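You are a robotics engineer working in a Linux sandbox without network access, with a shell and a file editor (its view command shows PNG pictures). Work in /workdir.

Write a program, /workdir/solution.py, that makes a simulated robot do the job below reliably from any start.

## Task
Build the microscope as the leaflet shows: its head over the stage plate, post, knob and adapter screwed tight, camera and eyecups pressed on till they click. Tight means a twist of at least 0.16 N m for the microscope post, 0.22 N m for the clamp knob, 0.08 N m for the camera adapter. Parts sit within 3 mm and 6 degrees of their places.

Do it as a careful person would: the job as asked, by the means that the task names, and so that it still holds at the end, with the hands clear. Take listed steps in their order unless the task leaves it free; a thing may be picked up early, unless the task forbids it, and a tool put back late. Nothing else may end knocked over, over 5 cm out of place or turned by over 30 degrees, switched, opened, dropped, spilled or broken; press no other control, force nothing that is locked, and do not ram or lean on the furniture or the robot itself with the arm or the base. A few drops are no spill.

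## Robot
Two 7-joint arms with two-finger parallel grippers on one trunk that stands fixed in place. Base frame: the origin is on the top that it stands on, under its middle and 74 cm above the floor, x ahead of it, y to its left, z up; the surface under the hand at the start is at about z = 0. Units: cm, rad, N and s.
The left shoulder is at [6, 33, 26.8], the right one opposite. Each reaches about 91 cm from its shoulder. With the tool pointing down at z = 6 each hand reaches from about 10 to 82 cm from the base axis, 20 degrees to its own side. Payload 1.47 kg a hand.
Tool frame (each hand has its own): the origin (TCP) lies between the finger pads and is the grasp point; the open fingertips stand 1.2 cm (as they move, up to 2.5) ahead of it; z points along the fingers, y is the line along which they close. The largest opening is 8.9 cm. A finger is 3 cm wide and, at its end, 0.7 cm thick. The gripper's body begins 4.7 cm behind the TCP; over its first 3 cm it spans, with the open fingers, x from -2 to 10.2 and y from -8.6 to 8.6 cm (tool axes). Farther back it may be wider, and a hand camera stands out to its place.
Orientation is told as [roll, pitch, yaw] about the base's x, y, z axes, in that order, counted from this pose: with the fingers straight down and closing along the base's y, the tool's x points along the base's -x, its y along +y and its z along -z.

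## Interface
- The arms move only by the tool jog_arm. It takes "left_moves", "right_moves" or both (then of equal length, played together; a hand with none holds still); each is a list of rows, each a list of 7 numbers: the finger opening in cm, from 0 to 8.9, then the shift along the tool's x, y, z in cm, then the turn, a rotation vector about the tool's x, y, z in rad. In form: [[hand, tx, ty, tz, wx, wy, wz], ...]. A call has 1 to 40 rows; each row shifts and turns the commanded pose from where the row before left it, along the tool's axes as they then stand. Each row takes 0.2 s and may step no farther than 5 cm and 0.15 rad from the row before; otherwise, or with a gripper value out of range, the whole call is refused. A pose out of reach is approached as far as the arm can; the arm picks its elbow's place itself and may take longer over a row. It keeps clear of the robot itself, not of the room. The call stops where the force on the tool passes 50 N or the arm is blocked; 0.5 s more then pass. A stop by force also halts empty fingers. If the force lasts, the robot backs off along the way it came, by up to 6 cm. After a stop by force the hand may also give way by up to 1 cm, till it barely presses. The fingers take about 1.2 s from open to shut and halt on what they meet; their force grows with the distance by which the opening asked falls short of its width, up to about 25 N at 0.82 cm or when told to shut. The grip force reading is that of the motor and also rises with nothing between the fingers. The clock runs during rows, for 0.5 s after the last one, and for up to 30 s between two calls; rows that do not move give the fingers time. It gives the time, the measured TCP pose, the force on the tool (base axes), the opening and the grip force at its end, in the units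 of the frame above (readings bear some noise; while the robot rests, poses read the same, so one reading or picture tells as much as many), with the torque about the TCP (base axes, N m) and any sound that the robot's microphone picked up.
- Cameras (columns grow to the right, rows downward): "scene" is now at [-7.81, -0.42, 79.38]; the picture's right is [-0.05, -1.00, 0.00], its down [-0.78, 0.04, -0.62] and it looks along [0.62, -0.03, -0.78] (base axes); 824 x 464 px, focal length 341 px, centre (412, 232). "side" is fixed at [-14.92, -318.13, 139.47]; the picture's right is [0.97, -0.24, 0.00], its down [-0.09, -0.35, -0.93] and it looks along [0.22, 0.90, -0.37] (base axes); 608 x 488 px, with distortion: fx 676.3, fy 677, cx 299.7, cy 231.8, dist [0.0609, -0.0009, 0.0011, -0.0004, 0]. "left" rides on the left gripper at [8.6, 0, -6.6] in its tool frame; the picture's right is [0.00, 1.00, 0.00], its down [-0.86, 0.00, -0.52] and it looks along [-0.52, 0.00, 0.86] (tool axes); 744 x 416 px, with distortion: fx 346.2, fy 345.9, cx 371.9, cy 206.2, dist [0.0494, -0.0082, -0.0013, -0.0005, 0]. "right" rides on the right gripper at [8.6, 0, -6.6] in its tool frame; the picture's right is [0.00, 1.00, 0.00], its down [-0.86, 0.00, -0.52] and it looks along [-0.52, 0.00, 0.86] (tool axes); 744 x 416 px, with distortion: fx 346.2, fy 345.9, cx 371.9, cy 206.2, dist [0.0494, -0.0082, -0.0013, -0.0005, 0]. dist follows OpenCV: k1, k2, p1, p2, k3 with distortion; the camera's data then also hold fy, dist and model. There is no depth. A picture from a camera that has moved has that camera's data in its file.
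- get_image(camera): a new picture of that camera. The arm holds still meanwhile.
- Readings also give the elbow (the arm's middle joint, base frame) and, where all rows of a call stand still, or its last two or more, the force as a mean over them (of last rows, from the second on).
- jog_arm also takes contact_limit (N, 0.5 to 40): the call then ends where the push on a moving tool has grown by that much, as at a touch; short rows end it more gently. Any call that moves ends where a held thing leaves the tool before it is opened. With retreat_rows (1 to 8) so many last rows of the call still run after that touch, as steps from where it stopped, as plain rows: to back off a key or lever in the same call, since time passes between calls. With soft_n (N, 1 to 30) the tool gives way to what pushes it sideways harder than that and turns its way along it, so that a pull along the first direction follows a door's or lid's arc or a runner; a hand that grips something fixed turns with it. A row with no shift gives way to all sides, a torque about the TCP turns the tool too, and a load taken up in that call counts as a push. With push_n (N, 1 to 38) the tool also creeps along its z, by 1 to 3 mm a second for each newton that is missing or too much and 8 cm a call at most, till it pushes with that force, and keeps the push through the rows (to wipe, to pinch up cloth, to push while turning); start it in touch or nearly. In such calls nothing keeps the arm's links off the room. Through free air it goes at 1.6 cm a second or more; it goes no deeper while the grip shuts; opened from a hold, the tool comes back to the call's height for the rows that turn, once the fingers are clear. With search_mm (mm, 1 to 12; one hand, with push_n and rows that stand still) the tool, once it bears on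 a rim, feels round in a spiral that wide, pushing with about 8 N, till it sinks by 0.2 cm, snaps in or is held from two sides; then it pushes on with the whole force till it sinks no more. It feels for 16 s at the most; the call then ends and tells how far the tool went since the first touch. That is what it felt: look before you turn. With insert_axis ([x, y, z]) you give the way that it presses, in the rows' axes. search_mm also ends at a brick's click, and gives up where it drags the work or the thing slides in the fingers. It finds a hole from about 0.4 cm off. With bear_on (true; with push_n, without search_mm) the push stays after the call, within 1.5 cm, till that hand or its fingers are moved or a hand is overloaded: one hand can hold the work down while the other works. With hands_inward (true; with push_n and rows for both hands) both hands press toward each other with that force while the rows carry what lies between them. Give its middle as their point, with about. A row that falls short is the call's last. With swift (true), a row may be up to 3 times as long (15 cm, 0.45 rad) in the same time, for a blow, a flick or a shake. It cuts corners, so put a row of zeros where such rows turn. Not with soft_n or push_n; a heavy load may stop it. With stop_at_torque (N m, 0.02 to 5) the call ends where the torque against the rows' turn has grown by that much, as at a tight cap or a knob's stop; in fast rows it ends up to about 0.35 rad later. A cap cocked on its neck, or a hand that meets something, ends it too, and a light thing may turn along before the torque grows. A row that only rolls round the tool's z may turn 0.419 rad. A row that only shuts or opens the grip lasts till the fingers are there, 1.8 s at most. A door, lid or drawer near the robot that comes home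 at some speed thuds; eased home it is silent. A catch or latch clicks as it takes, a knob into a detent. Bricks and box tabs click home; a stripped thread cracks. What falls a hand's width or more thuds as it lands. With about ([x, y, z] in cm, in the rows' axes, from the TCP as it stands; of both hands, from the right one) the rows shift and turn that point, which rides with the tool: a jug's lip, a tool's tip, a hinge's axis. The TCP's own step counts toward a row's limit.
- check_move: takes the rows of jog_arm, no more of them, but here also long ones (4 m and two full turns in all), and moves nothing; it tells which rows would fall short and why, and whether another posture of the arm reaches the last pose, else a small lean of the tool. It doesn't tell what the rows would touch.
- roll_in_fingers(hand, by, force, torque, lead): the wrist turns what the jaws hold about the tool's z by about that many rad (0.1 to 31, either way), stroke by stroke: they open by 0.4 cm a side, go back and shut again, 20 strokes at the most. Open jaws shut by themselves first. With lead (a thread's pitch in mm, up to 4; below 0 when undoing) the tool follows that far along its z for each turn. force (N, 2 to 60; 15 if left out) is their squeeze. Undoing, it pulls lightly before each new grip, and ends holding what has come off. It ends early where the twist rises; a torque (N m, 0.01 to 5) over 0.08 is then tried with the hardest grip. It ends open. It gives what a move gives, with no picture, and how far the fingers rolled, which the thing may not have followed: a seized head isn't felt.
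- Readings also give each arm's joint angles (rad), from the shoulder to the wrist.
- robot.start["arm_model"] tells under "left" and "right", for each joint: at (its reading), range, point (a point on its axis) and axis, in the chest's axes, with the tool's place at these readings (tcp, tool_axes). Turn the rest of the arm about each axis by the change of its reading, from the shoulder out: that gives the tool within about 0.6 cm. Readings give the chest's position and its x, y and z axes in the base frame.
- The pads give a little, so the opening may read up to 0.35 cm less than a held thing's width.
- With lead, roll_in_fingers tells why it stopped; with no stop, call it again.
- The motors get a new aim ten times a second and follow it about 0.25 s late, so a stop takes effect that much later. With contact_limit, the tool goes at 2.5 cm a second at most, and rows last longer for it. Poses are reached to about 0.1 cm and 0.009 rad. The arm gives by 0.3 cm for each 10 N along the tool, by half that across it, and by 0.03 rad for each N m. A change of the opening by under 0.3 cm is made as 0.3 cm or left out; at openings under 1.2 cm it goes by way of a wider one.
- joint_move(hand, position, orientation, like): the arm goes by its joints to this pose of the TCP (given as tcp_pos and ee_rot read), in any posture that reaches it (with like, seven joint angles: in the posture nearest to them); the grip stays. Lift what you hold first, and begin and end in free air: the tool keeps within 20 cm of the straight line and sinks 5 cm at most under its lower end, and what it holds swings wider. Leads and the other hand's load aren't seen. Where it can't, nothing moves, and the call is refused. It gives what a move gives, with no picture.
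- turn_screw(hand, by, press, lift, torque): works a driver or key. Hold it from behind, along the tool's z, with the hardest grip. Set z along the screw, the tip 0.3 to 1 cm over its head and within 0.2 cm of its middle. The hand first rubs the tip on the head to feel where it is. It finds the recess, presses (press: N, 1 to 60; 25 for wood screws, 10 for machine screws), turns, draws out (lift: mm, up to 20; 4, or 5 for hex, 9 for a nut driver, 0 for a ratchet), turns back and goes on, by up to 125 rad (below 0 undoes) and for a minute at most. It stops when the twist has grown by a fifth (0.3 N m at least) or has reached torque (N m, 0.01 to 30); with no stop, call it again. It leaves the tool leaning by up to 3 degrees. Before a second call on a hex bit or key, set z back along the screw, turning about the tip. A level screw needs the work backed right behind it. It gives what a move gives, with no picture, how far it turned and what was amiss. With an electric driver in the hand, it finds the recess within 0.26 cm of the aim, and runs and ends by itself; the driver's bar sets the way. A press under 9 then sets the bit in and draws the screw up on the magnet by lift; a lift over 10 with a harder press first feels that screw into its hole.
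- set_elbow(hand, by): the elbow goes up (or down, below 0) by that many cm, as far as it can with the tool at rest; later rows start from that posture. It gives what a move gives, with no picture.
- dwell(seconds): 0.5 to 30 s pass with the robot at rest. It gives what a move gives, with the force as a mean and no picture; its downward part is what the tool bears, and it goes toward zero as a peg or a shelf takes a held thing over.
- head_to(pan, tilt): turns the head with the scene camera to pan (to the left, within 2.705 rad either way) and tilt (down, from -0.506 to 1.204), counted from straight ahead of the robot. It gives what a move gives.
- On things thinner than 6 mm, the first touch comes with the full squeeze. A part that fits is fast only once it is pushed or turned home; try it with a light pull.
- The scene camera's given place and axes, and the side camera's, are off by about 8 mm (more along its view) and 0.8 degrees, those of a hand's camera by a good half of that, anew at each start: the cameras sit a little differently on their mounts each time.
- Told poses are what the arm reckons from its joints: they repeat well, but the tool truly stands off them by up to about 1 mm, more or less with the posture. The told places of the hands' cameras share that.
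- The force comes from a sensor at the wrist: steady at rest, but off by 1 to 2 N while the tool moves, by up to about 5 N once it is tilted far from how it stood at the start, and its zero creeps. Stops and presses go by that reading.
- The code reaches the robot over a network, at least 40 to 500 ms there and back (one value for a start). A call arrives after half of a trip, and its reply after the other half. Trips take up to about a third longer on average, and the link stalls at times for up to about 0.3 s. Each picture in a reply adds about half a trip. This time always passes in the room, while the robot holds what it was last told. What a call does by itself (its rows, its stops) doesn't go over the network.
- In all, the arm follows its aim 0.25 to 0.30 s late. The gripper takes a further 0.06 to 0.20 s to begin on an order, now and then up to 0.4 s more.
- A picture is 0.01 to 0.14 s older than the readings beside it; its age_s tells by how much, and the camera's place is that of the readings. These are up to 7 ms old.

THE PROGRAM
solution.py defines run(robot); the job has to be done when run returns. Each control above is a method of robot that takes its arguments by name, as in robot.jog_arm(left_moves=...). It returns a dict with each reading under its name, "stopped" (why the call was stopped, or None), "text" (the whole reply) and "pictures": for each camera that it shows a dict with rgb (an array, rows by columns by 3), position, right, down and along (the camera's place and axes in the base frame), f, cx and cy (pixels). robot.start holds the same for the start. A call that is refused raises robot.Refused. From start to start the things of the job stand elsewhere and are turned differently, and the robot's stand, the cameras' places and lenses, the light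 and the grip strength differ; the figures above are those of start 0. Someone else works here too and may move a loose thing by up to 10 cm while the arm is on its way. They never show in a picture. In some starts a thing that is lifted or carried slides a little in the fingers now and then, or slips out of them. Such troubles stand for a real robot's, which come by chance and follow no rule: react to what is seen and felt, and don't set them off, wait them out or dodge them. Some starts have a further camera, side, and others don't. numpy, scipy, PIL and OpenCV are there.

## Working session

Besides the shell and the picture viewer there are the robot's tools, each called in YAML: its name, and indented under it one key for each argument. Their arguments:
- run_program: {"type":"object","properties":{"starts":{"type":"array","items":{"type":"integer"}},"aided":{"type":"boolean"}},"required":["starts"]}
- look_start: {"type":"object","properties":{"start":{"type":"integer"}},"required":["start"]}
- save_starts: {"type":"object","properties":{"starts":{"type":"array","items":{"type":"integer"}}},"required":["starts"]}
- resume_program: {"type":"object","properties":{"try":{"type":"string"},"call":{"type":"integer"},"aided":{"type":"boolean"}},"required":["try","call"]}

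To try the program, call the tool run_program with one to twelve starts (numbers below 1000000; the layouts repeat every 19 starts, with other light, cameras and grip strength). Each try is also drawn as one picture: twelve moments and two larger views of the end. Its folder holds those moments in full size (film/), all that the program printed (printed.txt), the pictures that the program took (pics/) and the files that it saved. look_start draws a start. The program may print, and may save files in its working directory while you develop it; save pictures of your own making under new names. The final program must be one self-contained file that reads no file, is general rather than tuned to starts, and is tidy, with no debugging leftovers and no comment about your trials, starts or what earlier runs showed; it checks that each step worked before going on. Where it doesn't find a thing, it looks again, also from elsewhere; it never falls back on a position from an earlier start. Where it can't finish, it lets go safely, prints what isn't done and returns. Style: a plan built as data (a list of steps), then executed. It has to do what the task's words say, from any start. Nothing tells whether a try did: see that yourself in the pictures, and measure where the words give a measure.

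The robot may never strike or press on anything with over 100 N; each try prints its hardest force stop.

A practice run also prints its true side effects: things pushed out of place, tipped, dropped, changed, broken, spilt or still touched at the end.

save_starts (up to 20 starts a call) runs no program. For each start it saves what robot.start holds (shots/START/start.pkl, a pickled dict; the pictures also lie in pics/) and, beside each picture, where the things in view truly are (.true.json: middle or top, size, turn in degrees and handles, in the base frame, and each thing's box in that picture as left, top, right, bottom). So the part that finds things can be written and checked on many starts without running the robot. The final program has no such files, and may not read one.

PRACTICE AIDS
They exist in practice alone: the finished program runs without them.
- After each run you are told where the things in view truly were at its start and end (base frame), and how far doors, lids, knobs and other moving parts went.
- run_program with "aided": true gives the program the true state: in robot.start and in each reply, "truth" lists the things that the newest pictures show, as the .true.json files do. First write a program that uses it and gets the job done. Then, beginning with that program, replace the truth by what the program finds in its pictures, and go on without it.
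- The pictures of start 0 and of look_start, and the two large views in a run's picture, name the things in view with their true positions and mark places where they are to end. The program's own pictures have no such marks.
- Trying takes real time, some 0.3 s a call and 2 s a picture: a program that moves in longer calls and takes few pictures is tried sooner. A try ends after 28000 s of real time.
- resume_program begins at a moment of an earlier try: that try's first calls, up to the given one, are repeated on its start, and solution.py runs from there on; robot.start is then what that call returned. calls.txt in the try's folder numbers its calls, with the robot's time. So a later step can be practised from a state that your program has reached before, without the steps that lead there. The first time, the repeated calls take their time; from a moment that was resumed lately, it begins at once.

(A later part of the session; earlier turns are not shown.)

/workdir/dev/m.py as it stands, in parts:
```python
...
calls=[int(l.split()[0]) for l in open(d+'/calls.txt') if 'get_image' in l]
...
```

```bash
cd /workdir && ls runs/066_start195/pics | head -80 | tr '\n' ' '; cat dev/m.py; grep -n "missed" -B22 -A8 src/j_job.py | sed -n 1,120p
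```

```text
000_left.json 000_left.png 000_right.json 000_right.png 000_scene.json 000_scene.png 000_side.json 000_side.png 009_left.json 009_left.png 012_left.json 012_left.png 015_left.json 015_left.png 018_left.json 018_left.png 021_left.json 021_left.png 024_left.json 024_left.png 029_left.json 029_left.png 037_right.json 037_right.png 040_right.json 040_right.png 043_right.json 043_right.png 046_right.json 046_right.png 050_right.json 050_right.png 052_right.json 052_right.png 055_right.json 055_right.png 062_left.json 062_left.png 065_left.json 065_left.png 069_left.json 069_left.png 073_left.json 073_left.png 076_left.json 076_left.png 081_left.json 081_left.png 084_left.json 084_left.png 093_left.json 093_left.png 096_left.json 096_left.png 103_right.json 103_right.png 107_right.json 107_right.png 110_right.json 110_right.png 112_right.json 112_right.png 116_right.json 116_right.png 119_right.json 119_right.png 126_right.json 126_right.png 129_right.json 129_right.png 133_right.json 133_right.png 136_right.json 136_right.png 139_right.json 139_right.png 143_right.json 143_right.png 151_right.json 151_right.png import sys,glob,os,cv2,numpy as np
# usage: m.py RUNDIR first last [cols]: montage of the program's pictures
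d=glob.glob('/workdir/runs/%03d_start%s'%(int(sys.argv[1].split('_')[0]),sys.argv[1].split('_')[1]))[0]
fs=sorted((f for f in glob.glob(d+'/pics/*.png') if not os.path.basename(f).startswith('000_')),key=lambda f:int(os.path.basename(f).split('_')[0]))
calls=[int(l.split()[0]) for l in open(d+'/calls.txt') if 'get_image' in l]
assert len(calls)==len(fs),(len(calls),len(fs))
a,b=int(sys.argv[2]),int(sys.argv[3]); cols=int(sys.argv[4]) if len(sys.argv)>4 else 4
w=1600//cols; h=w*416//744; ims=[]
for c,f in zip(calls,fs):
    if a<=c<=b:
        im=cv2.resize(cv2.imread(f),(w,h),interpolation=cv2.INTER_AREA); im=(255*(im/255.)**0.7).astype(np.uint8); cv2.putText(im,f'{c} {os.path.basename(f)}',(4,16),0,0.55,(0,255,255),2); ims.append(im)
while len(ims)%cols: ims.append(np.zeros((h,w,3),np.uint8))
cv2.imwrite('/tmp/m.png',np.vstack([np.hstack(ims[i:i+cols]) for i in range(0,len(ims),cols)])); print(len(ims))
31-                    hand.set_opening(hand.loose_opening)
32-                if self.bench.travel(hand, joints[index]):
33-                    return poses[index]
34-        raise NoWay(f'the {hand.side} hand finds no way with the {thing.kind}')
35-
36-    def grasp(self, hand, thing, grip, views):
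37-        """Grips a part that the views show, unless it has been moved meanwhile."""
38-        thing.T = self.come_near(hand, thing, thing.T, grip.T, grip.width, way_out(thing))
39-        view = hand.look()
40-        if thing.doubted and self.lookout.is_gone(thing, view):
41-            raise Trouble(f'the {thing.kind} is not where it was')
42-        self.lookout.refit(thing, [view, view, *views[-1:]])
43-        tool = thing.T @ grip.T
44-        if not hand.move(backed(tool, 3.5), stride=1.0, contact_limit=6):
45-            hand.move(tool, stride=0.5, contact_limit=6)
46-        miss = (inverse(tool) @ hand.T)[:3, 3]
47-        note('descent', (hand.readings['stopped'] or '')[:20], miss, hand.reading('wrist_force'))
48-        if np.linalg.norm(miss) < 0.5 and not (thing.doubted and self.lookout.is_gone(thing, hand.look())):
49-            give = GIVE.get(thing.kind, 0)
50-            hand.set_opening(grip.width - give if give else 0)
51-            note('width', hand.width, grip.width, hand.reading('wrist_force'), hand.reading('gripper_force'))
52-            if hand.width < 0.3 or hand.reading('gripper_force') < 0.9:
53:                thing.missed.append(thing.T)
54-            elif -0.6 - give < hand.width - grip.width < 0.6:
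55-                hand.load, hand.grip = thing, grip.closed.T @ pose(miss * (1, 0, 1))
56-                hand.load_width, hand.least_width = grip.width, hand.width - 0.6 - give
57:                thing.missed, thing.proven = [], True
58-                return
59-        self.back_off(hand)
60:        raise Trouble(f'the fingers missed the {thing.kind}')
61-
62-    def lift(self, hand):
63-        """Lifts the gripped part clear; tells whether it came."""
64-        stopped = hand.move(shifted(hand.T, way_out(hand.load)), stride=0.8, contact_limit=12)
65-        note('lifted', stopped, hand.width, hand.reading('wrist_force'))
66-        if not stopped:
67-            hand.load.sunk = hand.load.rolled = 0.0
68-        return not stopped
```

run_program:
  starts: [200,201,202,203,204,205]

```text
start 200: the program ran to its end; ended at 1501 s after 745 calls; force stops 0; side effects: none; picture: runs/067_start200/film.png
truly, at the start (base frame, cm): stage plate middle [35.6, 31.1, 0.9], turned -60.0 degrees; spot lamp middle [57.4, -28.9, 1.4], turned 161.0 degrees; spot lamp middle [67.3, -30.3, 1.2], turned 64.0 degrees; spacer sleeve middle [58.7, -11.9, 6.2], turned -166.0 degrees; focus arm middle [45.9, -13.5, 3.7], turned 90.0 degrees; microscope head middle [43.5, -25.0, 6.6], turned -168.0 degrees; eyepiece middle [41.5, 21.5, 3.2], turned 90.0 degrees; eyepiece middle [48.0, 21.5, 3.2], turned 90.0 degrees; microscope post middle [51.2, 15.2, 2.4], turned 90.0 degrees; clamp knob middle [68.3, 11.0, 1.0], turned -57.0 degrees; eyecup middle [54.7, 21.5, 1.5], turned 90.0 degrees; eyecup middle [61.5, 21.5, 1.5], turned 90.0 degrees; camera adapter middle [68.8, 3.1, 1.9], turned 107.0 degrees; microscope camera middle [52.3, 34.9, 2.4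], turned -150.0 degrees; microscope base middle [51.5, 2.0, 2.2], turned 90.0 degrees; work tray middle [51.5, 2.0, 1.1], turned 90.0 degrees
truly, at the end (base frame, cm): stage plate middle [52.0, 2.0, 2.7], turned 13.0 degrees; spot lamp middle [52.1, 6.9, 6.1], turned -90.0 degrees; spot lamp middle [52.1, -3.0, 6.1], turned 90.0 degrees; spacer sleeve middle [43.6, 2.0, 7.8], turned -107.0 degrees; focus arm middle [48.5, 2.0, 16.3], turned 90.0 degrees; microscope head middle [54.2, 2.1, 17.0], turned 90.0 degrees; eyepiece middle [59.3, -1.0, 22.4], turned 178.0 degrees; eyepiece middle [59.3, 5.1, 22.4], turned 143.0 degrees; microscope post middle [43.7, 2.0, 11.4], turned -138.0 degrees; clamp knob middle [43.7, 2.0, 20.2], turned -171.0 degrees; eyecup middle [61.2, -1.0, 24.2], turned 103.0 degrees; eyecup middle [61.2, 5.1, 24.2], turned 90.0 degrees; camera adapter middle [52.0, 2.1, 21.8], turned 91.0 degrees; microscope camera middle [52.0, 2.1, 24.8], turned 112.0 degrees
truly, parts that move: postal box right front ear turns from 90 (shut) to 0 (open) degrees: -0 at the start, -0 to -0 on the way, -0 at the end; postal box inner wall turns from 90 (shut) to 0 (open) degrees: 0 at the start, 0 to 0 on the way, 0 at the end; postal box front wall turns from 90 (shut) to 0 (open) degrees: -0 at the start, -0 to -0 on the way, -0 at the end
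The microscope is built.

start 201: the program ran to its end; ended at 1631 s after 759 calls; force stops 0; side effects: none; picture: runs/067_start201/film.png
truly, at the start (base frame, cm): stage plate middle [32.5, 24.2, 0.4], turned -92.0 degrees; spot lamp middle [66.2, -12.0, 1.3], turned -138.0 degrees; spot lamp middle [67.5, -16.1, 1.4], turned -159.0 degrees; spacer sleeve middle [57.8, -11.1, 6.2], turned -18.0 degrees; focus arm middle [45.9, -13.5, 3.7], turned 90.0 degrees; microscope head middle [45.5, -25.4, 6.6], turned 174.0 degrees; eyepiece middle [41.5, 21.5, 3.2], turned 90.0 degrees; eyepiece middle [48.0, 21.5, 3.2], turned 90.0 degrees; microscope post middle [51.3, 15.1, 2.4], turned 90.0 degrees; clamp knob middle [61.3, 34.7, 1.5], turned 13.0 degrees; eyecup middle [54.7, 21.5, 1.5], turned 90.0 degrees; eyecup middle [60.5, 20.1, 1.5], turned -88.0 degrees; camera adapter middle [66.9, 12.1, 2.4], turned -60.0 degrees; microscope camera middle [50.0, 35.6, 2.3], turned -63.0 degrees; microscope base middle [51.5, 2.0, 2.2], turned 90.0 degrees; work tray middle [51.5, 2.0, 1.1], turned 90.0 degrees
truly, at the end (base frame, cm): stage plate middle [51.9, 2.0, 2.7], turned -108.0 degrees; spot lamp middle [52.0, 6.9, 6.1], turned -90.0 degrees; spot lamp middle [51.9, -3.0, 6.1], turned 90.0 degrees; spacer sleeve middle [43.5, 1.9, 7.8], turned 26.0 degrees; focus arm middle [48.4, 2.0, 16.3], turned 90.0 degrees; microscope head middle [54.1, 2.0, 17.0], turned 90.0 degrees; eyepiece middle [59.2, -1.1, 22.3], turned -177.0 degrees; eyepiece middle [59.2, 5.1, 22.3], turned 161.0 degrees; microscope post middle [43.6, 2.0, 11.4], turned 56.0 degrees; clamp knob middle [43.6, 2.0, 20.2], turned -147.0 degrees; eyecup middle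 [61.1, -1.1, 24.2], turned 103.0 degrees; eyecup middle [61.1, 5.1, 24.2], turned -88.0 degrees; camera adapter middle [51.9, 1.9, 21.8], turned 66.0 degrees; microscope camera middle [51.9, 1.9, 24.8], turned -132.0 degrees
Setback with the post: the fingers missed the post.
The microscope is built.

start 202: the program ran to its end; ended at 1801 s after 841 calls; force stops 0; side effects: none; picture: runs/067_start202/film.png
truly, at the start (base frame, cm): stage plate middle [50.8, 30.8, 0.8], turned 73.0 degrees; spot lamp middle [53.1, -29.0, 1.5], turned -57.0 degrees; spot lamp middle [67.5, -32.6, 1.4], turned -123.0 degrees; spacer sleeve middle [57.8, -16.8, 6.2], turned -39.0 degrees; focus arm middle [45.9, -18.5, 3.7], turned 90.0 degrees; microscope head middle [39.2, -32.5, 6.6], turned 151.0 degrees; eyepiece middle [41.5, 16.5, 3.2], turned 90.0 degrees; eyepiece middle [48.0, 16.5, 3.2], turned 90.0 degrees; microscope post middle [51.2, 10.2, 2.4], turned 90.0 degrees; clamp knob middle [55.2, 23.5, 1.7], turned 73.0 degrees; eyecup middle [54.7, 16.5, 1.5], turned 90.0 degrees; eyecup middle [61.5, 16.5, 1.5], turned 90.0 degrees; camera adapter middle [37.8, 22.9, 2.6], turned 51.0 degrees; microscope camera middle [69.9, 22.7, 1.9], turned -156.0 degrees; microscope leaflet middle [20.1, -0.4, 13.3], turned 80.0 degrees; microscope base middle [51.5, -3.0, 2.2], turned 90.0 degrees
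truly, at the end (base frame, cm): stage plate middle [52.0, -3.0, 2.7], turned -30.0 degrees; spot lamp middle [52.0, -7.9, 6.1], turned 90.0 degrees; spot lamp middle [52.0, 2.0, 6.1], turned -90.0 degrees; spacer sleeve middle [43.6, -2.9, 7.8], turned -9.0 degrees; focus arm middle [48.5, -2.9, 16.3], turned 90.0 degrees; microscope head middle [54.2, -2.9, 17.0], turned 90.0 degrees; eyepiece middle [59.3, 0.1, 22.3], turned 54.0 degrees; eyepiece middle [59.3, -6.0, 22.3], turned 101.0 degrees; microscope post middle [43.6, -2.9, 11.4], turned -5.0 degrees; clamp knob middle [43.6, -2.9, 20.2], turned 18.0 degrees; eyecup middle [61.2, 0.1, 24.2], turned 97.0 degrees; eyecup middle [61.2, -6.1, 24.2], turned 69.0 degrees; camera adapter middle [51.9, -2.9, 21.8], turned 80.0 degrees; microscope camera middle [52.0, -2.9, 24.8], turned 173.0 degrees
Setback with the right lamp: the lamp has slipped.
Setback with the head: the head has slipped.
Setback with the right eyepiece: the eyepiece is not seen between the fingers.
The microscope is built.

start 203: the program ran to its end; ended at 1444 s after 674 calls; force stops 0; side effects: none; picture: runs/067_start203/film.png
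truly, at the start (base frame, cm): stage plate middle [37.9, 24.4, 1.0], turned 114.0 degrees; spot lamp middle [57.6, -34.5, 1.5], turned -174.0 degrees; spot lamp middle [67.6, -7.0, 0.8], turned 144.0 degrees; spacer sleeve middle [57.7, -23.8, 6.2], turned -125.0 degrees; focus arm middle [45.9, -23.5, 3.7], turned 90.0 degrees; microscope head middle [47.1, -36.5, 6.6], turned 90.0 degrees; eyepiece middle [42.4, 11.9, 3.2], turned 35.0 degrees; eyepiece middle [48.0, 11.5, 3.2], turned 90.0 degrees; microscope post middle [51.3, 5.1, 2.4], turned 90.0 degrees; clamp knob middle [50.8, 28.7, 1.0], turned 145.0 degrees; eyecup middle [54.7, 11.5, 1.5], turned 90.0 degrees; eyecup middle [61.5, 11.5, 1.5], turned 90.0 degrees; camera adapter middle [68.9, 16.0, 1.9], turned -141.0 degrees; microscope camera middle [61.0, 23.8, 2.6], turned 111.0 degrees; microscope base middle [51.5, -8.0, 2.2], turned 90.0 degrees; work tray middle [51.5, -8.0, 1.1], turned 90.0 degrees
truly, at the end (base frame, cm): stage plate middle [52.1, -8.0, 2.7], turned 54.0 degrees; spot lamp middle [52.1, -12.9, 6.1], turned 90.0 degrees; spot lamp middle [52.1, -3.0, 6.1], turned -90.0 degrees; spacer sleeve middle [43.7, -8.0, 7.8], turned -85.0 degrees; focus arm middle [48.5, -8.0, 16.3], turned 90.0 degrees; microscope head middle [54.2, -8.1, 17.0], turned 90.0 degrees; eyepiece middle [59.4, -11.1, 22.4], turned 73.0 degrees; eyepiece middle [59.3, -4.9, 22.3], turned 99.0 degrees; microscope post middle [43.7, -8.0, 11.4], turned 133.0 degrees; clamp knob middle [43.7, -8.0, 20.2], turned 110.0 degrees; eyecup middle [61.2, -11.1, 24.2], turned 116.0 degrees; eyecup middle [61.2, -4.9, 24.2], turned 84.0 degrees; camera adapter middle [52.0, -8.1, 21.8], turned -156.0 degrees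; microscope camera middle [52.0, -8.1, 24.8], turned -40.0 degrees
The microscope is built.

start 204: the program ran to its end; ended at 1770 s after 776 calls; force stops 0; side effects: none; picture: runs/067_start204/film.png
truly, at the start (base frame, cm): stage plate middle [39.4, 33.7, 1.1], turned -28.0 degrees; spot lamp middle [37.4, -26.2, 1.5], turned 141.0 degrees; spot lamp middle [71.2, 7.8, 0.9], turned 133.0 degrees; spacer sleeve middle [59.2, -11.5, 6.2], turned -170.0 degrees; focus arm middle [45.9, -13.5, 3.7], turned 90.0 degrees; microscope head middle [47.1, -30.3, 6.6], turned 37.0 degrees; eyepiece middle [41.5, 21.5, 3.2], turned 90.0 degrees; eyepiece middle [48.0, 21.5, 3.2], turned 90.0 degrees; microscope post middle [51.3, 15.1, 2.4], turned 90.0 degrees; clamp knob middle [68.3, 20.3, 1.0], turned 106.0 degrees; eyecup middle [54.4, 20.1, 1.5], turned -172.0 degrees; eyecup middle [61.5, 21.5, 1.5], turned 90.0 degrees; camera adapter middle [54.3, 40.8, 1.9], turned -60.0 degrees; microscope camera middle [68.6, 29.5, 1.9], turned -161.0 degrees; microscope base middle [51.5, 2.0, 2.2], turned 90.0 degrees; work tray middle [51.5, 2.0, 1.1], turned 90.0 degrees
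truly, at the end (base frame, cm): stage plate middle [51.9, 2.0, 2.7], turned -58.0 degrees; spot lamp middle [51.9, 6.9, 6.1], turned -90.0 degrees; spot lamp middle [52.0, -3.0, 6.1], turned 90.0 degrees; spacer sleeve middle [43.5, 1.9, 7.8], turned -136.0 degrees; focus arm middle [48.4, 1.9, 16.3], turned 91.0 degrees; microscope head middle [54.1, 2.0, 17.0], turned 91.0 degrees; eyepiece middle [59.3, -1.1, 22.4], turned -145.0 degrees; eyepiece middle [59.2, 5.2, 22.4], turned 180.0 degrees; microscope post middle [43.5, 1.9, 11.4], turned 121.0 degrees; clamp knob middle [43.5, 1.9, 20.2], turned -6.0 degrees; eyecup middle [61.1, -1.0, 24.2], turned -115.0 degrees; eyecup middle [61.1, 5.2, 24.2], turned 93.0 degrees; camera adapter middle [51.9, 1.9, 21.8], turned -60.0 degrees; microscope camera middle [51.9, 1.9, 24.8], turned 170.0 degrees
Setback with the left lamp: the lamp has slipped.
Setback with the left eyepiece: the eyepiece has slipped.
Setback with the right eyepiece: the eyepiece has slipped.
The microscope is built.

start 205: the program ran to its end; ended at 1703 s after 737 calls; force stops 0; side effects: none; picture: runs/067_start205/film.png
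truly, at the start (base frame, cm): stage plate middle [24.8, 35.3, 0.4], turned -130.0 degrees; spot lamp middle [65.4, -6.8, 0.8], turned -157.0 degrees; spot lamp middle [28.3, -25.5, 0.8], turned -26.0 degrees; spacer sleeve middle [52.0, -13.5, 6.2], turned -1.0 degrees; focus arm middle [40.9, -13.5, 3.7], turned 90.0 degrees; microscope head middle [40.2, -24.2, 6.6], turned 90.0 degrees; eyepiece middle [36.5, 21.5, 3.2], turned 90.0 degrees; eyepiece middle [43.0, 21.5, 3.2], turned 90.0 degrees; microscope post middle [46.3, 15.1, 2.4], turned 90.0 degrees; clamp knob middle [38.7, 36.6, 1.0], turned 136.0 degrees; eyecup middle [49.7, 21.5, 1.5], turned 90.0 degrees; eyecup middle [56.5, 21.5, 1.5], turned 90.0 degrees; camera adapter middle [62.0, 27.1, 2.4], turned -56.0 degrees; microscope camera middle [64.1, 17.6, 1.9], turned -9.0 degrees; microscope base middle [46.5, 2.0, 2.2], turned 90.0 degrees; work tray middle [46.5, 2.0, 1.1], turned 90.0 degrees
truly, at the end (base frame, cm): stage plate middle [47.0, 2.0, 2.7], turned -100.0 degrees; spot lamp middle [47.1, 6.9, 6.1], turned -90.0 degrees; spot lamp middle [47.1, -3.0, 6.1], turned 90.0 degrees; spacer sleeve middle [38.7, 1.9, 7.8], turned 32.0 degrees; focus arm middle [43.5, 1.9, 16.3], turned 90.0 degrees; microscope head middle [49.2, 1.9, 17.0], turned 90.0 degrees; eyepiece middle [54.3, -1.1, 22.4], turned -132.0 degrees; eyepiece middle [54.3, 5.1, 22.4], turned 39.0 degrees; microscope post middle [38.6, 1.9, 11.4], turned 166.0 degrees; clamp knob middle [38.6, 1.9, 20.2], turned 98.0 degrees; eyecup middle [56.2, -1.1, 24.2], turned 94.0 degrees; eyecup middle [56.1, 5.1, 24.2], turned 90.0 degrees; camera adapter middle [46.9, 1.9, 21.8], turned -11.0 degrees; microscope camera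 middle [46.9, 1.9, 24.8], turned -24.0 degrees
Setback with the stage plate: the right hand finds no way with the stage plate.
Setback with the right eyecup: the eyecup has slipped.
The microscope is built.
```

```bash
cd /workdir; python3 dev/m.py 66_195 80 175 5
```

```text
25
```

View /tmp/m.png

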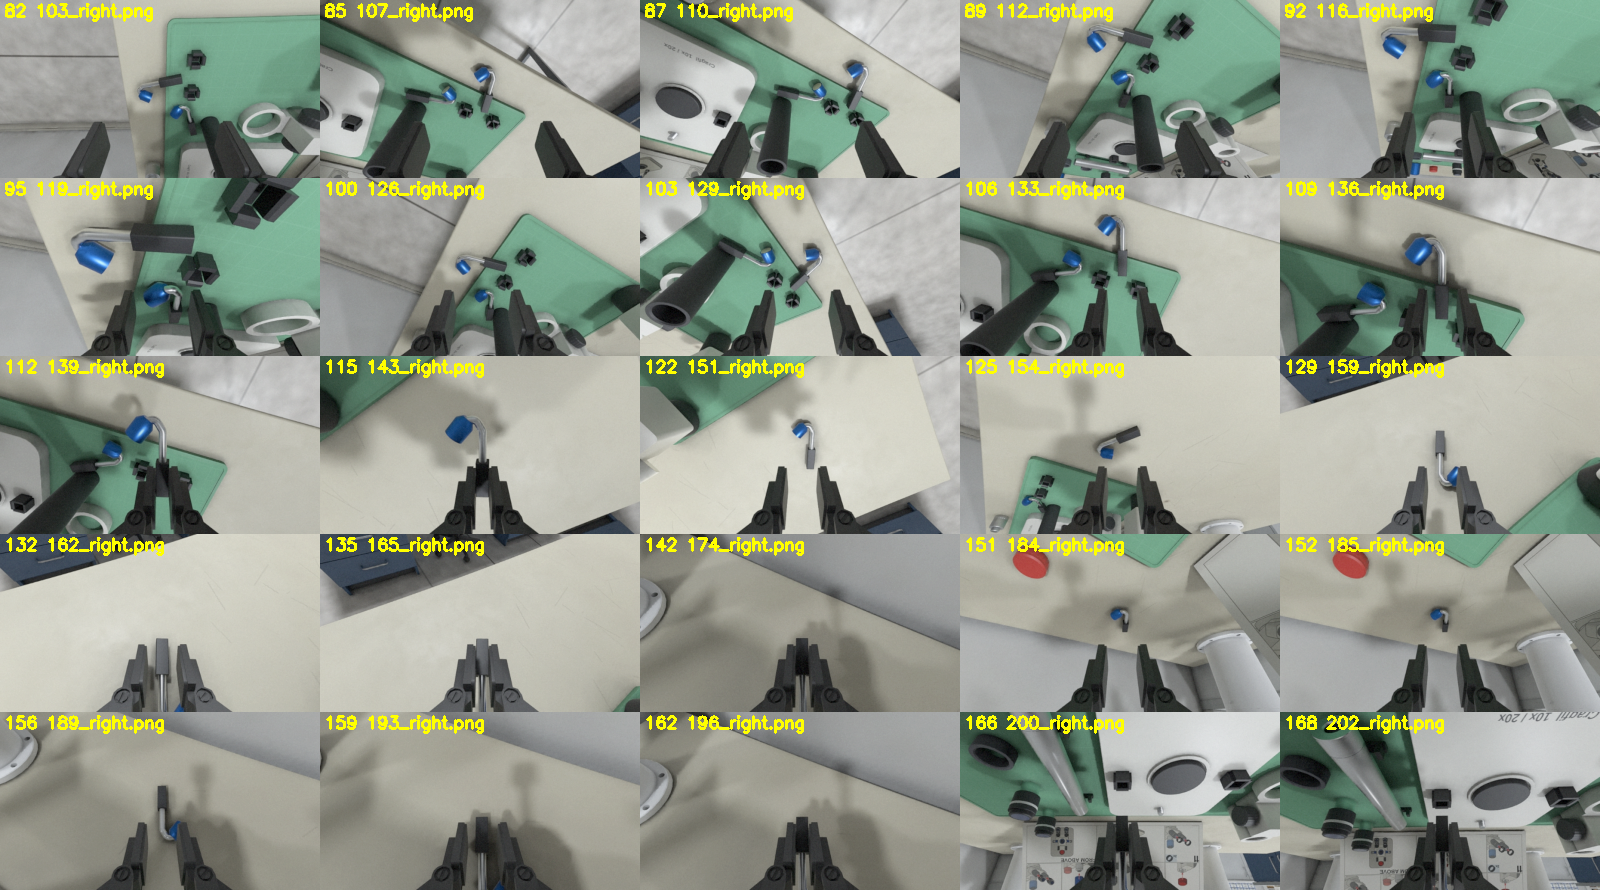

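```bash
cd /workdir && python3 dev/m.py 66_195 176 262 5; cp /tmp/m.png /tmp/m1.png; python3 dev/m.py 66_210 76 150 5; cp /tmp/m.png /tmp/m2.png
```

```text
25
20
```

View /tmp/m1.png

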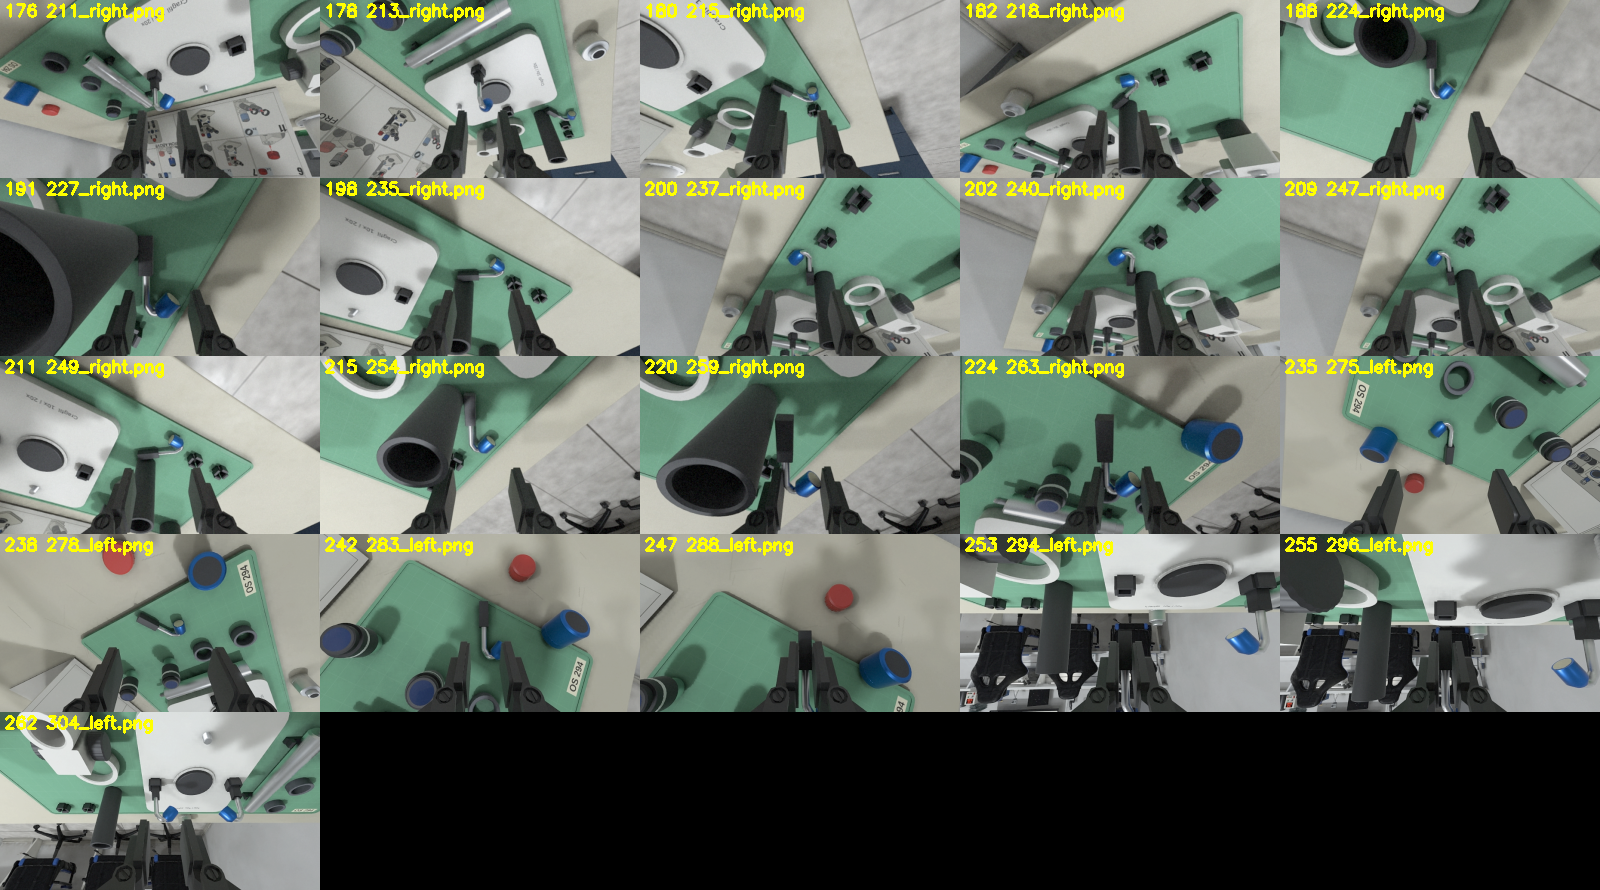

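View /tmp/m2.png

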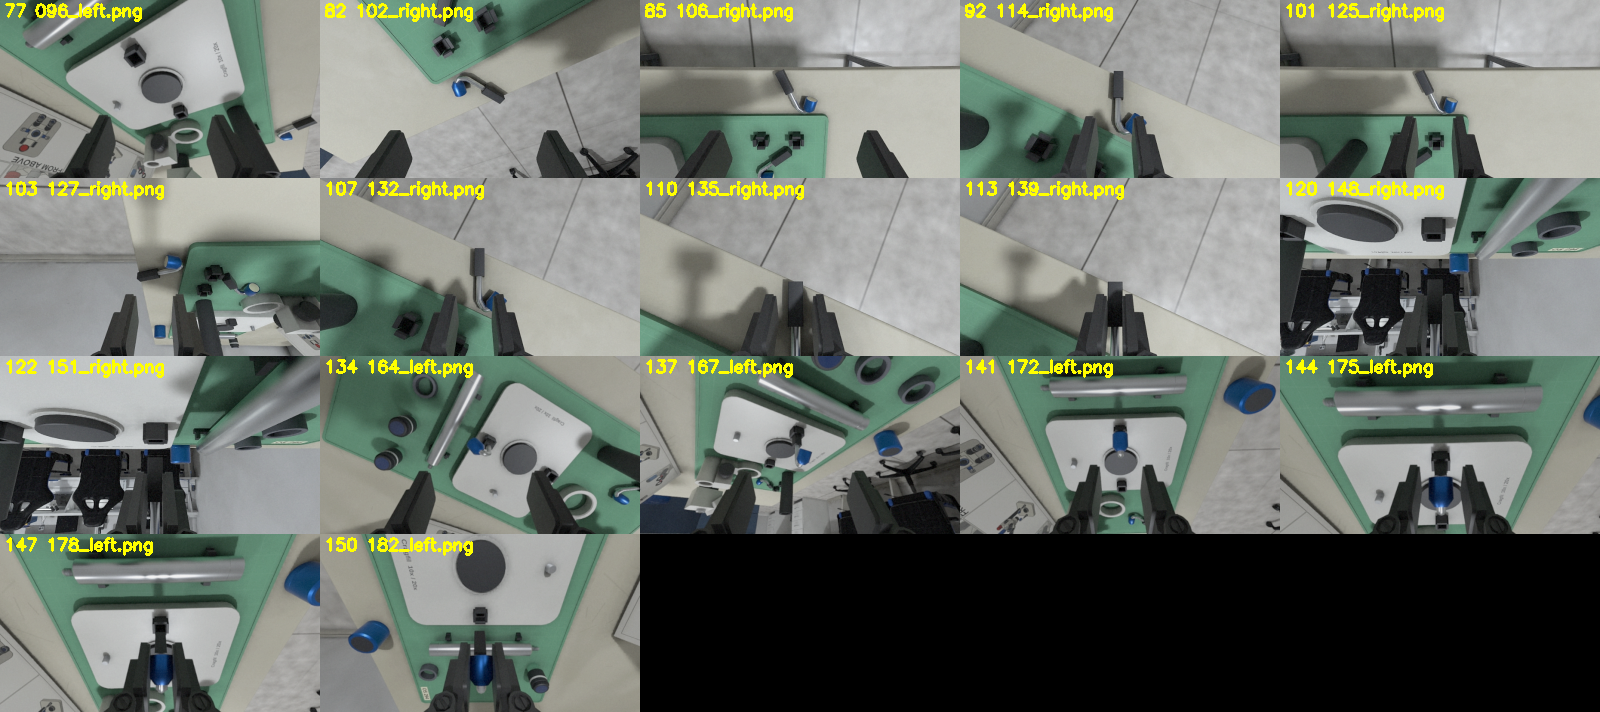

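View /workdir/runs/067_start202/film.png

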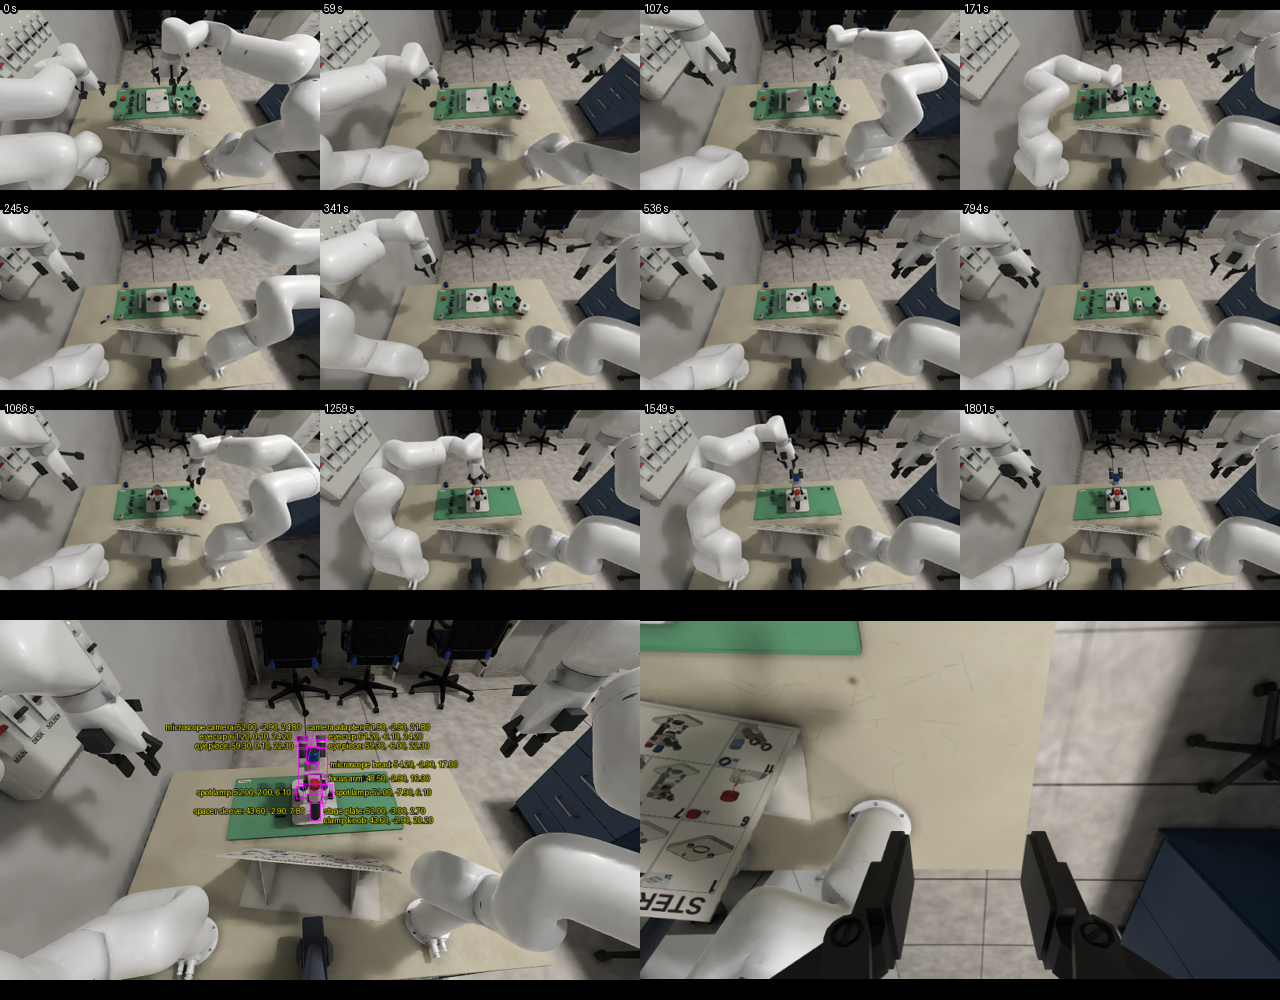

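```bash
cd /workdir && md5sum solution.py /tmp/solution_v17.py; grep -nE "open\(|pickle|import |truth|np\.load|imread|imwrite|savez|print\(" solution.py; echo ---; grep -niE "trial|\bstart [0-9]|\bruns?\b|debug|todo|earlier|tried|practice" solution.py; echo ---; sed -n 1,40p solution.py; echo ...; tail -150 solution.py
```

```text
fb1b11d841b27b87632cddfe0538de07  solution.py
fb1b11d841b27b87632cddfe0538de07  /tmp/solution_v17.py
6:import math
7:from contextlib import contextmanager, suppress
8:from dataclasses import dataclass, field
9:from functools import cache
10:from itertools import islice, product
12:import cv2
13:import numpy as np
14:from scipy.sparse.csgraph import shortest_path
15:from scipy.spatial import ConvexHull
16:from scipy.spatial.transform import Rotation
2512:                print(f'Setback with the {step.name}: {trouble}.')
2537:            print(f'Setback with the {step.name}: it does not sit right.')
2555:                print(f'Setback with the {thing.kind}: {trouble}.')
2606:            print(f'Given up on the {step.name}: {trouble}.')
2628:                print(f'The {hand.side} hand is not clear: {trouble}.')
2641:        print(f'Stopped: {trouble}.')
2644:        print(f'Not done: {", ".join(step.name for step in undone)}.' if undone else 'The microscope is built.')
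---
1659:    for stop in thing.stops[1:]:  # a part that keeps being put down is tried elsewhere
1897:    def look_at(self, hand, thing, earlier=(), distance=18.0):
1898:        """A view of a thing from a free side, unlike the sides that the `earlier` eyes see it from."""
1908:            alike_view = sum(ramp(angle_between(eye - middle, other - middle), 0.9, 0.2) for other in earlier)
2514:                if sum(isinstance(earlier, Lost) for earlier in troubles) == 3:
2631:def run(robot):
---
"""Builds the stereo microscope that the leaflet shows, step by step.

Every part has a solid model. The models are fitted to the edges in the hand cameras' pictures, and the
same solids keep the arms clear of things. Lengths are in cm, angles in rad, poses are 4x4 matrices.
"""
import math
from contextlib import contextmanager, suppress
from dataclasses import dataclass, field
from functools import cache
from itertools import islice, product

import cv2
import numpy as np
from scipy.sparse.csgraph import shortest_path
from scipy.spatial import ConvexHull
from scipy.spatial.transform import Rotation

# ---------------------------------------------------------------- geometry

PI = math.pi
X, Y, Z = np.eye(3)
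TOOL_DOWN = np.diag([-1.0, 1.0, -1.0])


def unit(v):
    v = np.asarray(v, float)
    return v / np.maximum(np.linalg.norm(v, axis=-1, keepdims=True), 1e-12)


def spin(vector):
    return Rotation.from_rotvec(vector).as_matrix()


def spin_vector(matrix):
    return Rotation.from_matrix(matrix).as_rotvec()


def angle_between(a, b):
    return math.acos(float(np.clip(unit(a) @ unit(b), -1, 1)))

...
                    unsure = [thing for thing in things if all(thing is not seen for _, seen in examined)]
                    if not unsure:
                        for thing in things:
                            thing.failed.append((None, None))
                        raise Lost('the fingers find no way to it')
                    leg = Leg(np.inf, unsure[0], bench.hand_near(unsure[0]))
                if (leg.hand, leg.thing) not in examined:
                    examined[leg.hand, leg.thing] = self.lookout.examine(leg.hand, leg.thing)
                    continue
                views, examined = examined[leg.hand, leg.thing], {}
                leg.thing.failed.append((leg.hand, leg.grip))
                self.carry(step, leg, views)
                leg.thing.failed.pop()
                if leg.T is goal:
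                    return leg
                things = [leg.thing] if leg.thing in things and leg.cost > 0 else things
            except Trouble as trouble:
                print(f'Setback with the {step.name}: {trouble}.')
                examined, troubles = {}, [*troubles, trouble]
                if sum(isinstance(earlier, Lost) for earlier in troubles) == 3:
                    break
        raise troubles[-1] if troubles else Trouble('it needs too many new grips')

    def confirm(self, step, hand, thing):
        """Looks at a part that has been let go in its seat; if it sits right, it joins the microscope."""
        bench = self.bench
        strength, shift, turn = self.lookout.seat_error(step, thing, self.lookout.review(hand, thing))
        if strength < SEEN:
            return False
        thing.T = bench.seat_of(step)
        if step.join == 'set':
            thing.T = thing.T @ pose(shift, spin(turn))
            if np.linalg.norm(shift) > TOLERANCE or abs(turn[2]) > 0.07 or np.linalg.norm(turn) > 0.09:
                return False
        thing.built, bench.built[step.name] = True, thing
        return True

    def install(self, step):
        for _ in range(4):
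            leg = self.bring(step)
            if self.confirm(step, leg.hand, leg.thing):
                return
            print(f'Setback with the {step.name}: it does not sit right.')
        raise Trouble('it does not sit right')

    # ---- setting built parts straight

    @contextmanager
    def holding(self, things, axial=False):
        """Has the handiest hand hold one of some built parts, and let go of it afterwards."""
        for attempts_left in reversed(range(5)):
            leg = leg_to_hold(self.bench, things, axial)
            if leg.cost == np.inf:
                raise NoWay(f'the fingers find no way to the {leg.thing.kind}')
            hand, thing, place = leg.hand, leg.thing, leg.thing.T
            try:
                self.bench.give_way_to(hand)
                self.grasp(hand, thing, leg.grip, [])
                break
            except Trouble as trouble:
                print(f'Setback with the {thing.kind}: {trouble}.')
                thing.failed.append((hand, leg.grip))
                if not attempts_left:
                    raise
            finally:
                thing.T, hand.load = place, None
        try:
            yield hand
        finally:
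            self.back_off(hand)

    @contextmanager
    def slackened(self, step):
        """Undoes the screw of a step a little, if there is one, and tightens it again afterwards."""
        screws = [self.bench.built[step.name]] if step else []
        for thing in screws:
            with self.holding(screws, axial=True) as hand:
                self.roll(hand, step, thing, -1.4)
        try:
            yield
        finally:
            for thing in screws:
                with self.holding(screws, axial=True) as hand:
                    if not self.screw(hand, step, thing):
                        raise Trouble(f'the {step.name} has not come fast again')

    def straighten(self, step):
        bench, part = self.bench, self.bench.built[step.part]
        for attempts_left in reversed(range(4)):
            offset = apply(inverse(bench.built['base'].T) @ part.T, step.mark)[1]
            if abs(offset) < (step.limit if attempts_left else TOLERANCE):
                return
            if attempts_left:
                swing_by = part.T @ turned(-Z * offset / step.mark[0]) @ inverse(part.T)
                with self.slackened(step.clamp), self.holding([bench.built[name] for name in step.handles]) as hand:
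                    goal = swing_by @ hand.T
                    if not hand.move(goal, stride=0.1, contact_limit=8):
                        hand.move(goal, stride=0.1, contact_limit=3)  # makes up for what the arm has given
                    for thing in bench.riders(step.part):
                        thing.T = swing_by @ thing.T
                bench.give_way_to(hand)
                self.lookout.review(hand, part)
        raise Trouble(f'the {step.part} does not come straight')

    # ---- the plan's steps and its end

    def attempt(self, step):
        """Carries out a step of the plan; tells whether it has been done."""
        try:
            (self.install if isinstance(step, Step) else self.straighten)(step)
        except Trouble as trouble:
            print(f'Given up on the {step.name}: {trouble}.')
            return False
        return True

    def let_go(self, hand):
        """Sets a held part aside or, failing that, lowers it onto whatever is under it."""
        with suppress(Trouble):
            self.set_aside(hand)
        if hand.load:
            hand.load = None
            hand.move(shifted(hand.T, -hand.T[2, 3] * Z), stride=0.5, contact_limit=3)
            self.back_off(hand)

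    def finish(self):
        """Lets go of what is still held, and takes both hands clear."""
        for hand in sorted(self.hands, key=lambda hand: hand.load is None):
            try:
                if hand.load:
                    self.let_go(hand)
                if self.bench.things:
                    self.bench.park(hand)
            except Trouble as trouble:
                print(f'The {hand.side} hand is not clear: {trouble}.')


def run(robot):
    job, undone = Job(robot), list(PLAN)
    try:
        job.lookout.survey(robot.start['pictures']['scene'])
        for step in PLAN:
            if job.attempt(step):
                undone.remove(step)
            elif isinstance(step, Step):
                break
    except Trouble as trouble:
        print(f'Stopped: {trouble}.')
    finally:
        job.finish()
        print(f'Not done: {", ".join(step.name for step in undone)}.' if undone else 'The microscope is built.')
```

```bash
cd /workdir && cat > /tmp/slips.py <<'E'
import glob,os,sys
for d in ['runs/067_start202','runs/067_start204','runs/067_start205','runs/066_start195']:
    print(d, os.listdir(d))
    L=[l.split() for l in open(d+'/calls.txt')]
    print(' rolls at', [int(l[0]) for l in L if 'roll' in l[3]])
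E
python3 /tmp/slips.py; python3 dev/m.py 67_202 470 720 8; cp /tmp/m.png /tmp/m1.png; python3 dev/m.py 67_204 520 690 8; cp /tmp/m.png /tmp/m2.png
```

```text
runs/067_start202 ['film', 'calls.txt', 'solution.py', 'printed.txt', 'pics', 'film.png']
 rolls at [318, 319, 425, 426, 427, 525]
runs/067_start204 ['film', 'calls.txt', 'solution.py', 'printed.txt', 'pics', 'film.png']
 rolls at [291, 393, 394, 395, 408, 429, 493]
runs/067_start205 ['film', 'calls.txt', 'solution.py', 'printed.txt', 'pics', 'film.png']
 rolls at [277, 278, 385, 386, 387, 400, 421, 510]
runs/066_start195 ['film', 'calls.txt', 'solution.py', 'printed.txt', 'pics', 'film.png']
 rolls at [313, 314, 419, 420, 421, 486]
64
48
```

View /tmp/m1.png

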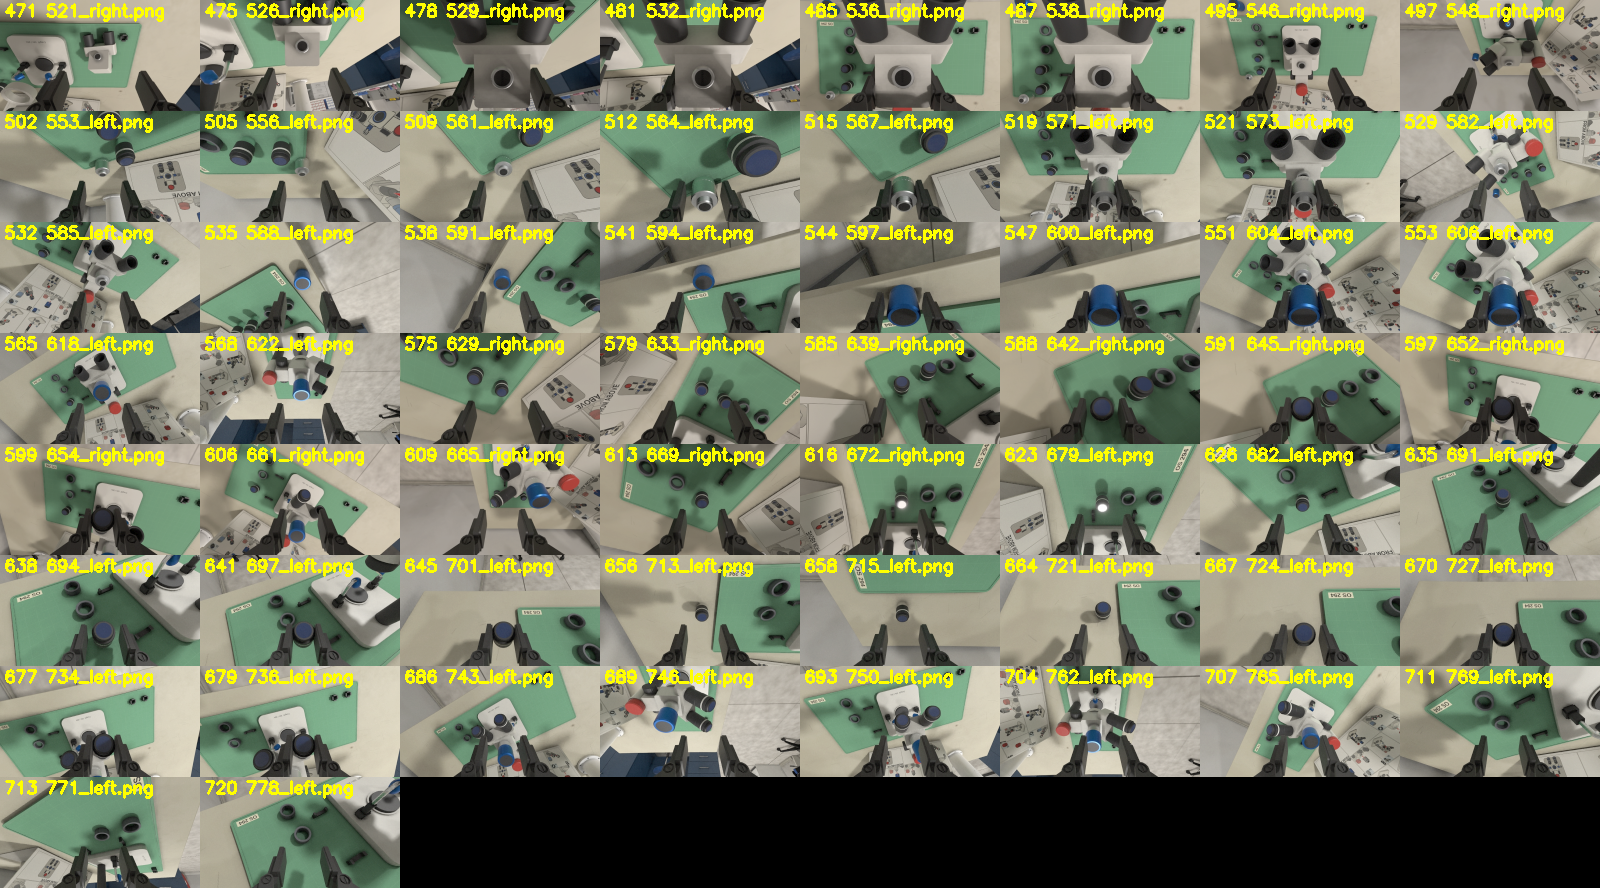

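View /tmp/m2.png

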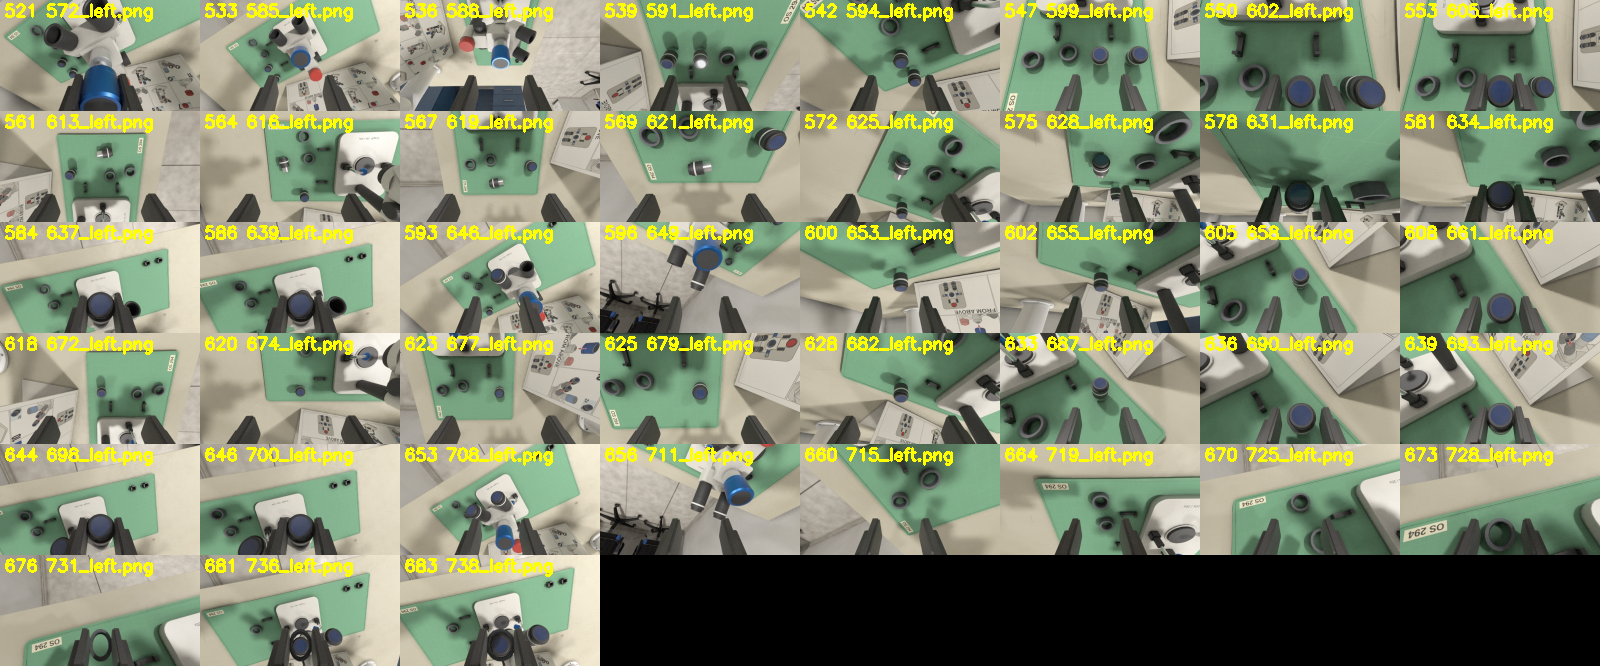

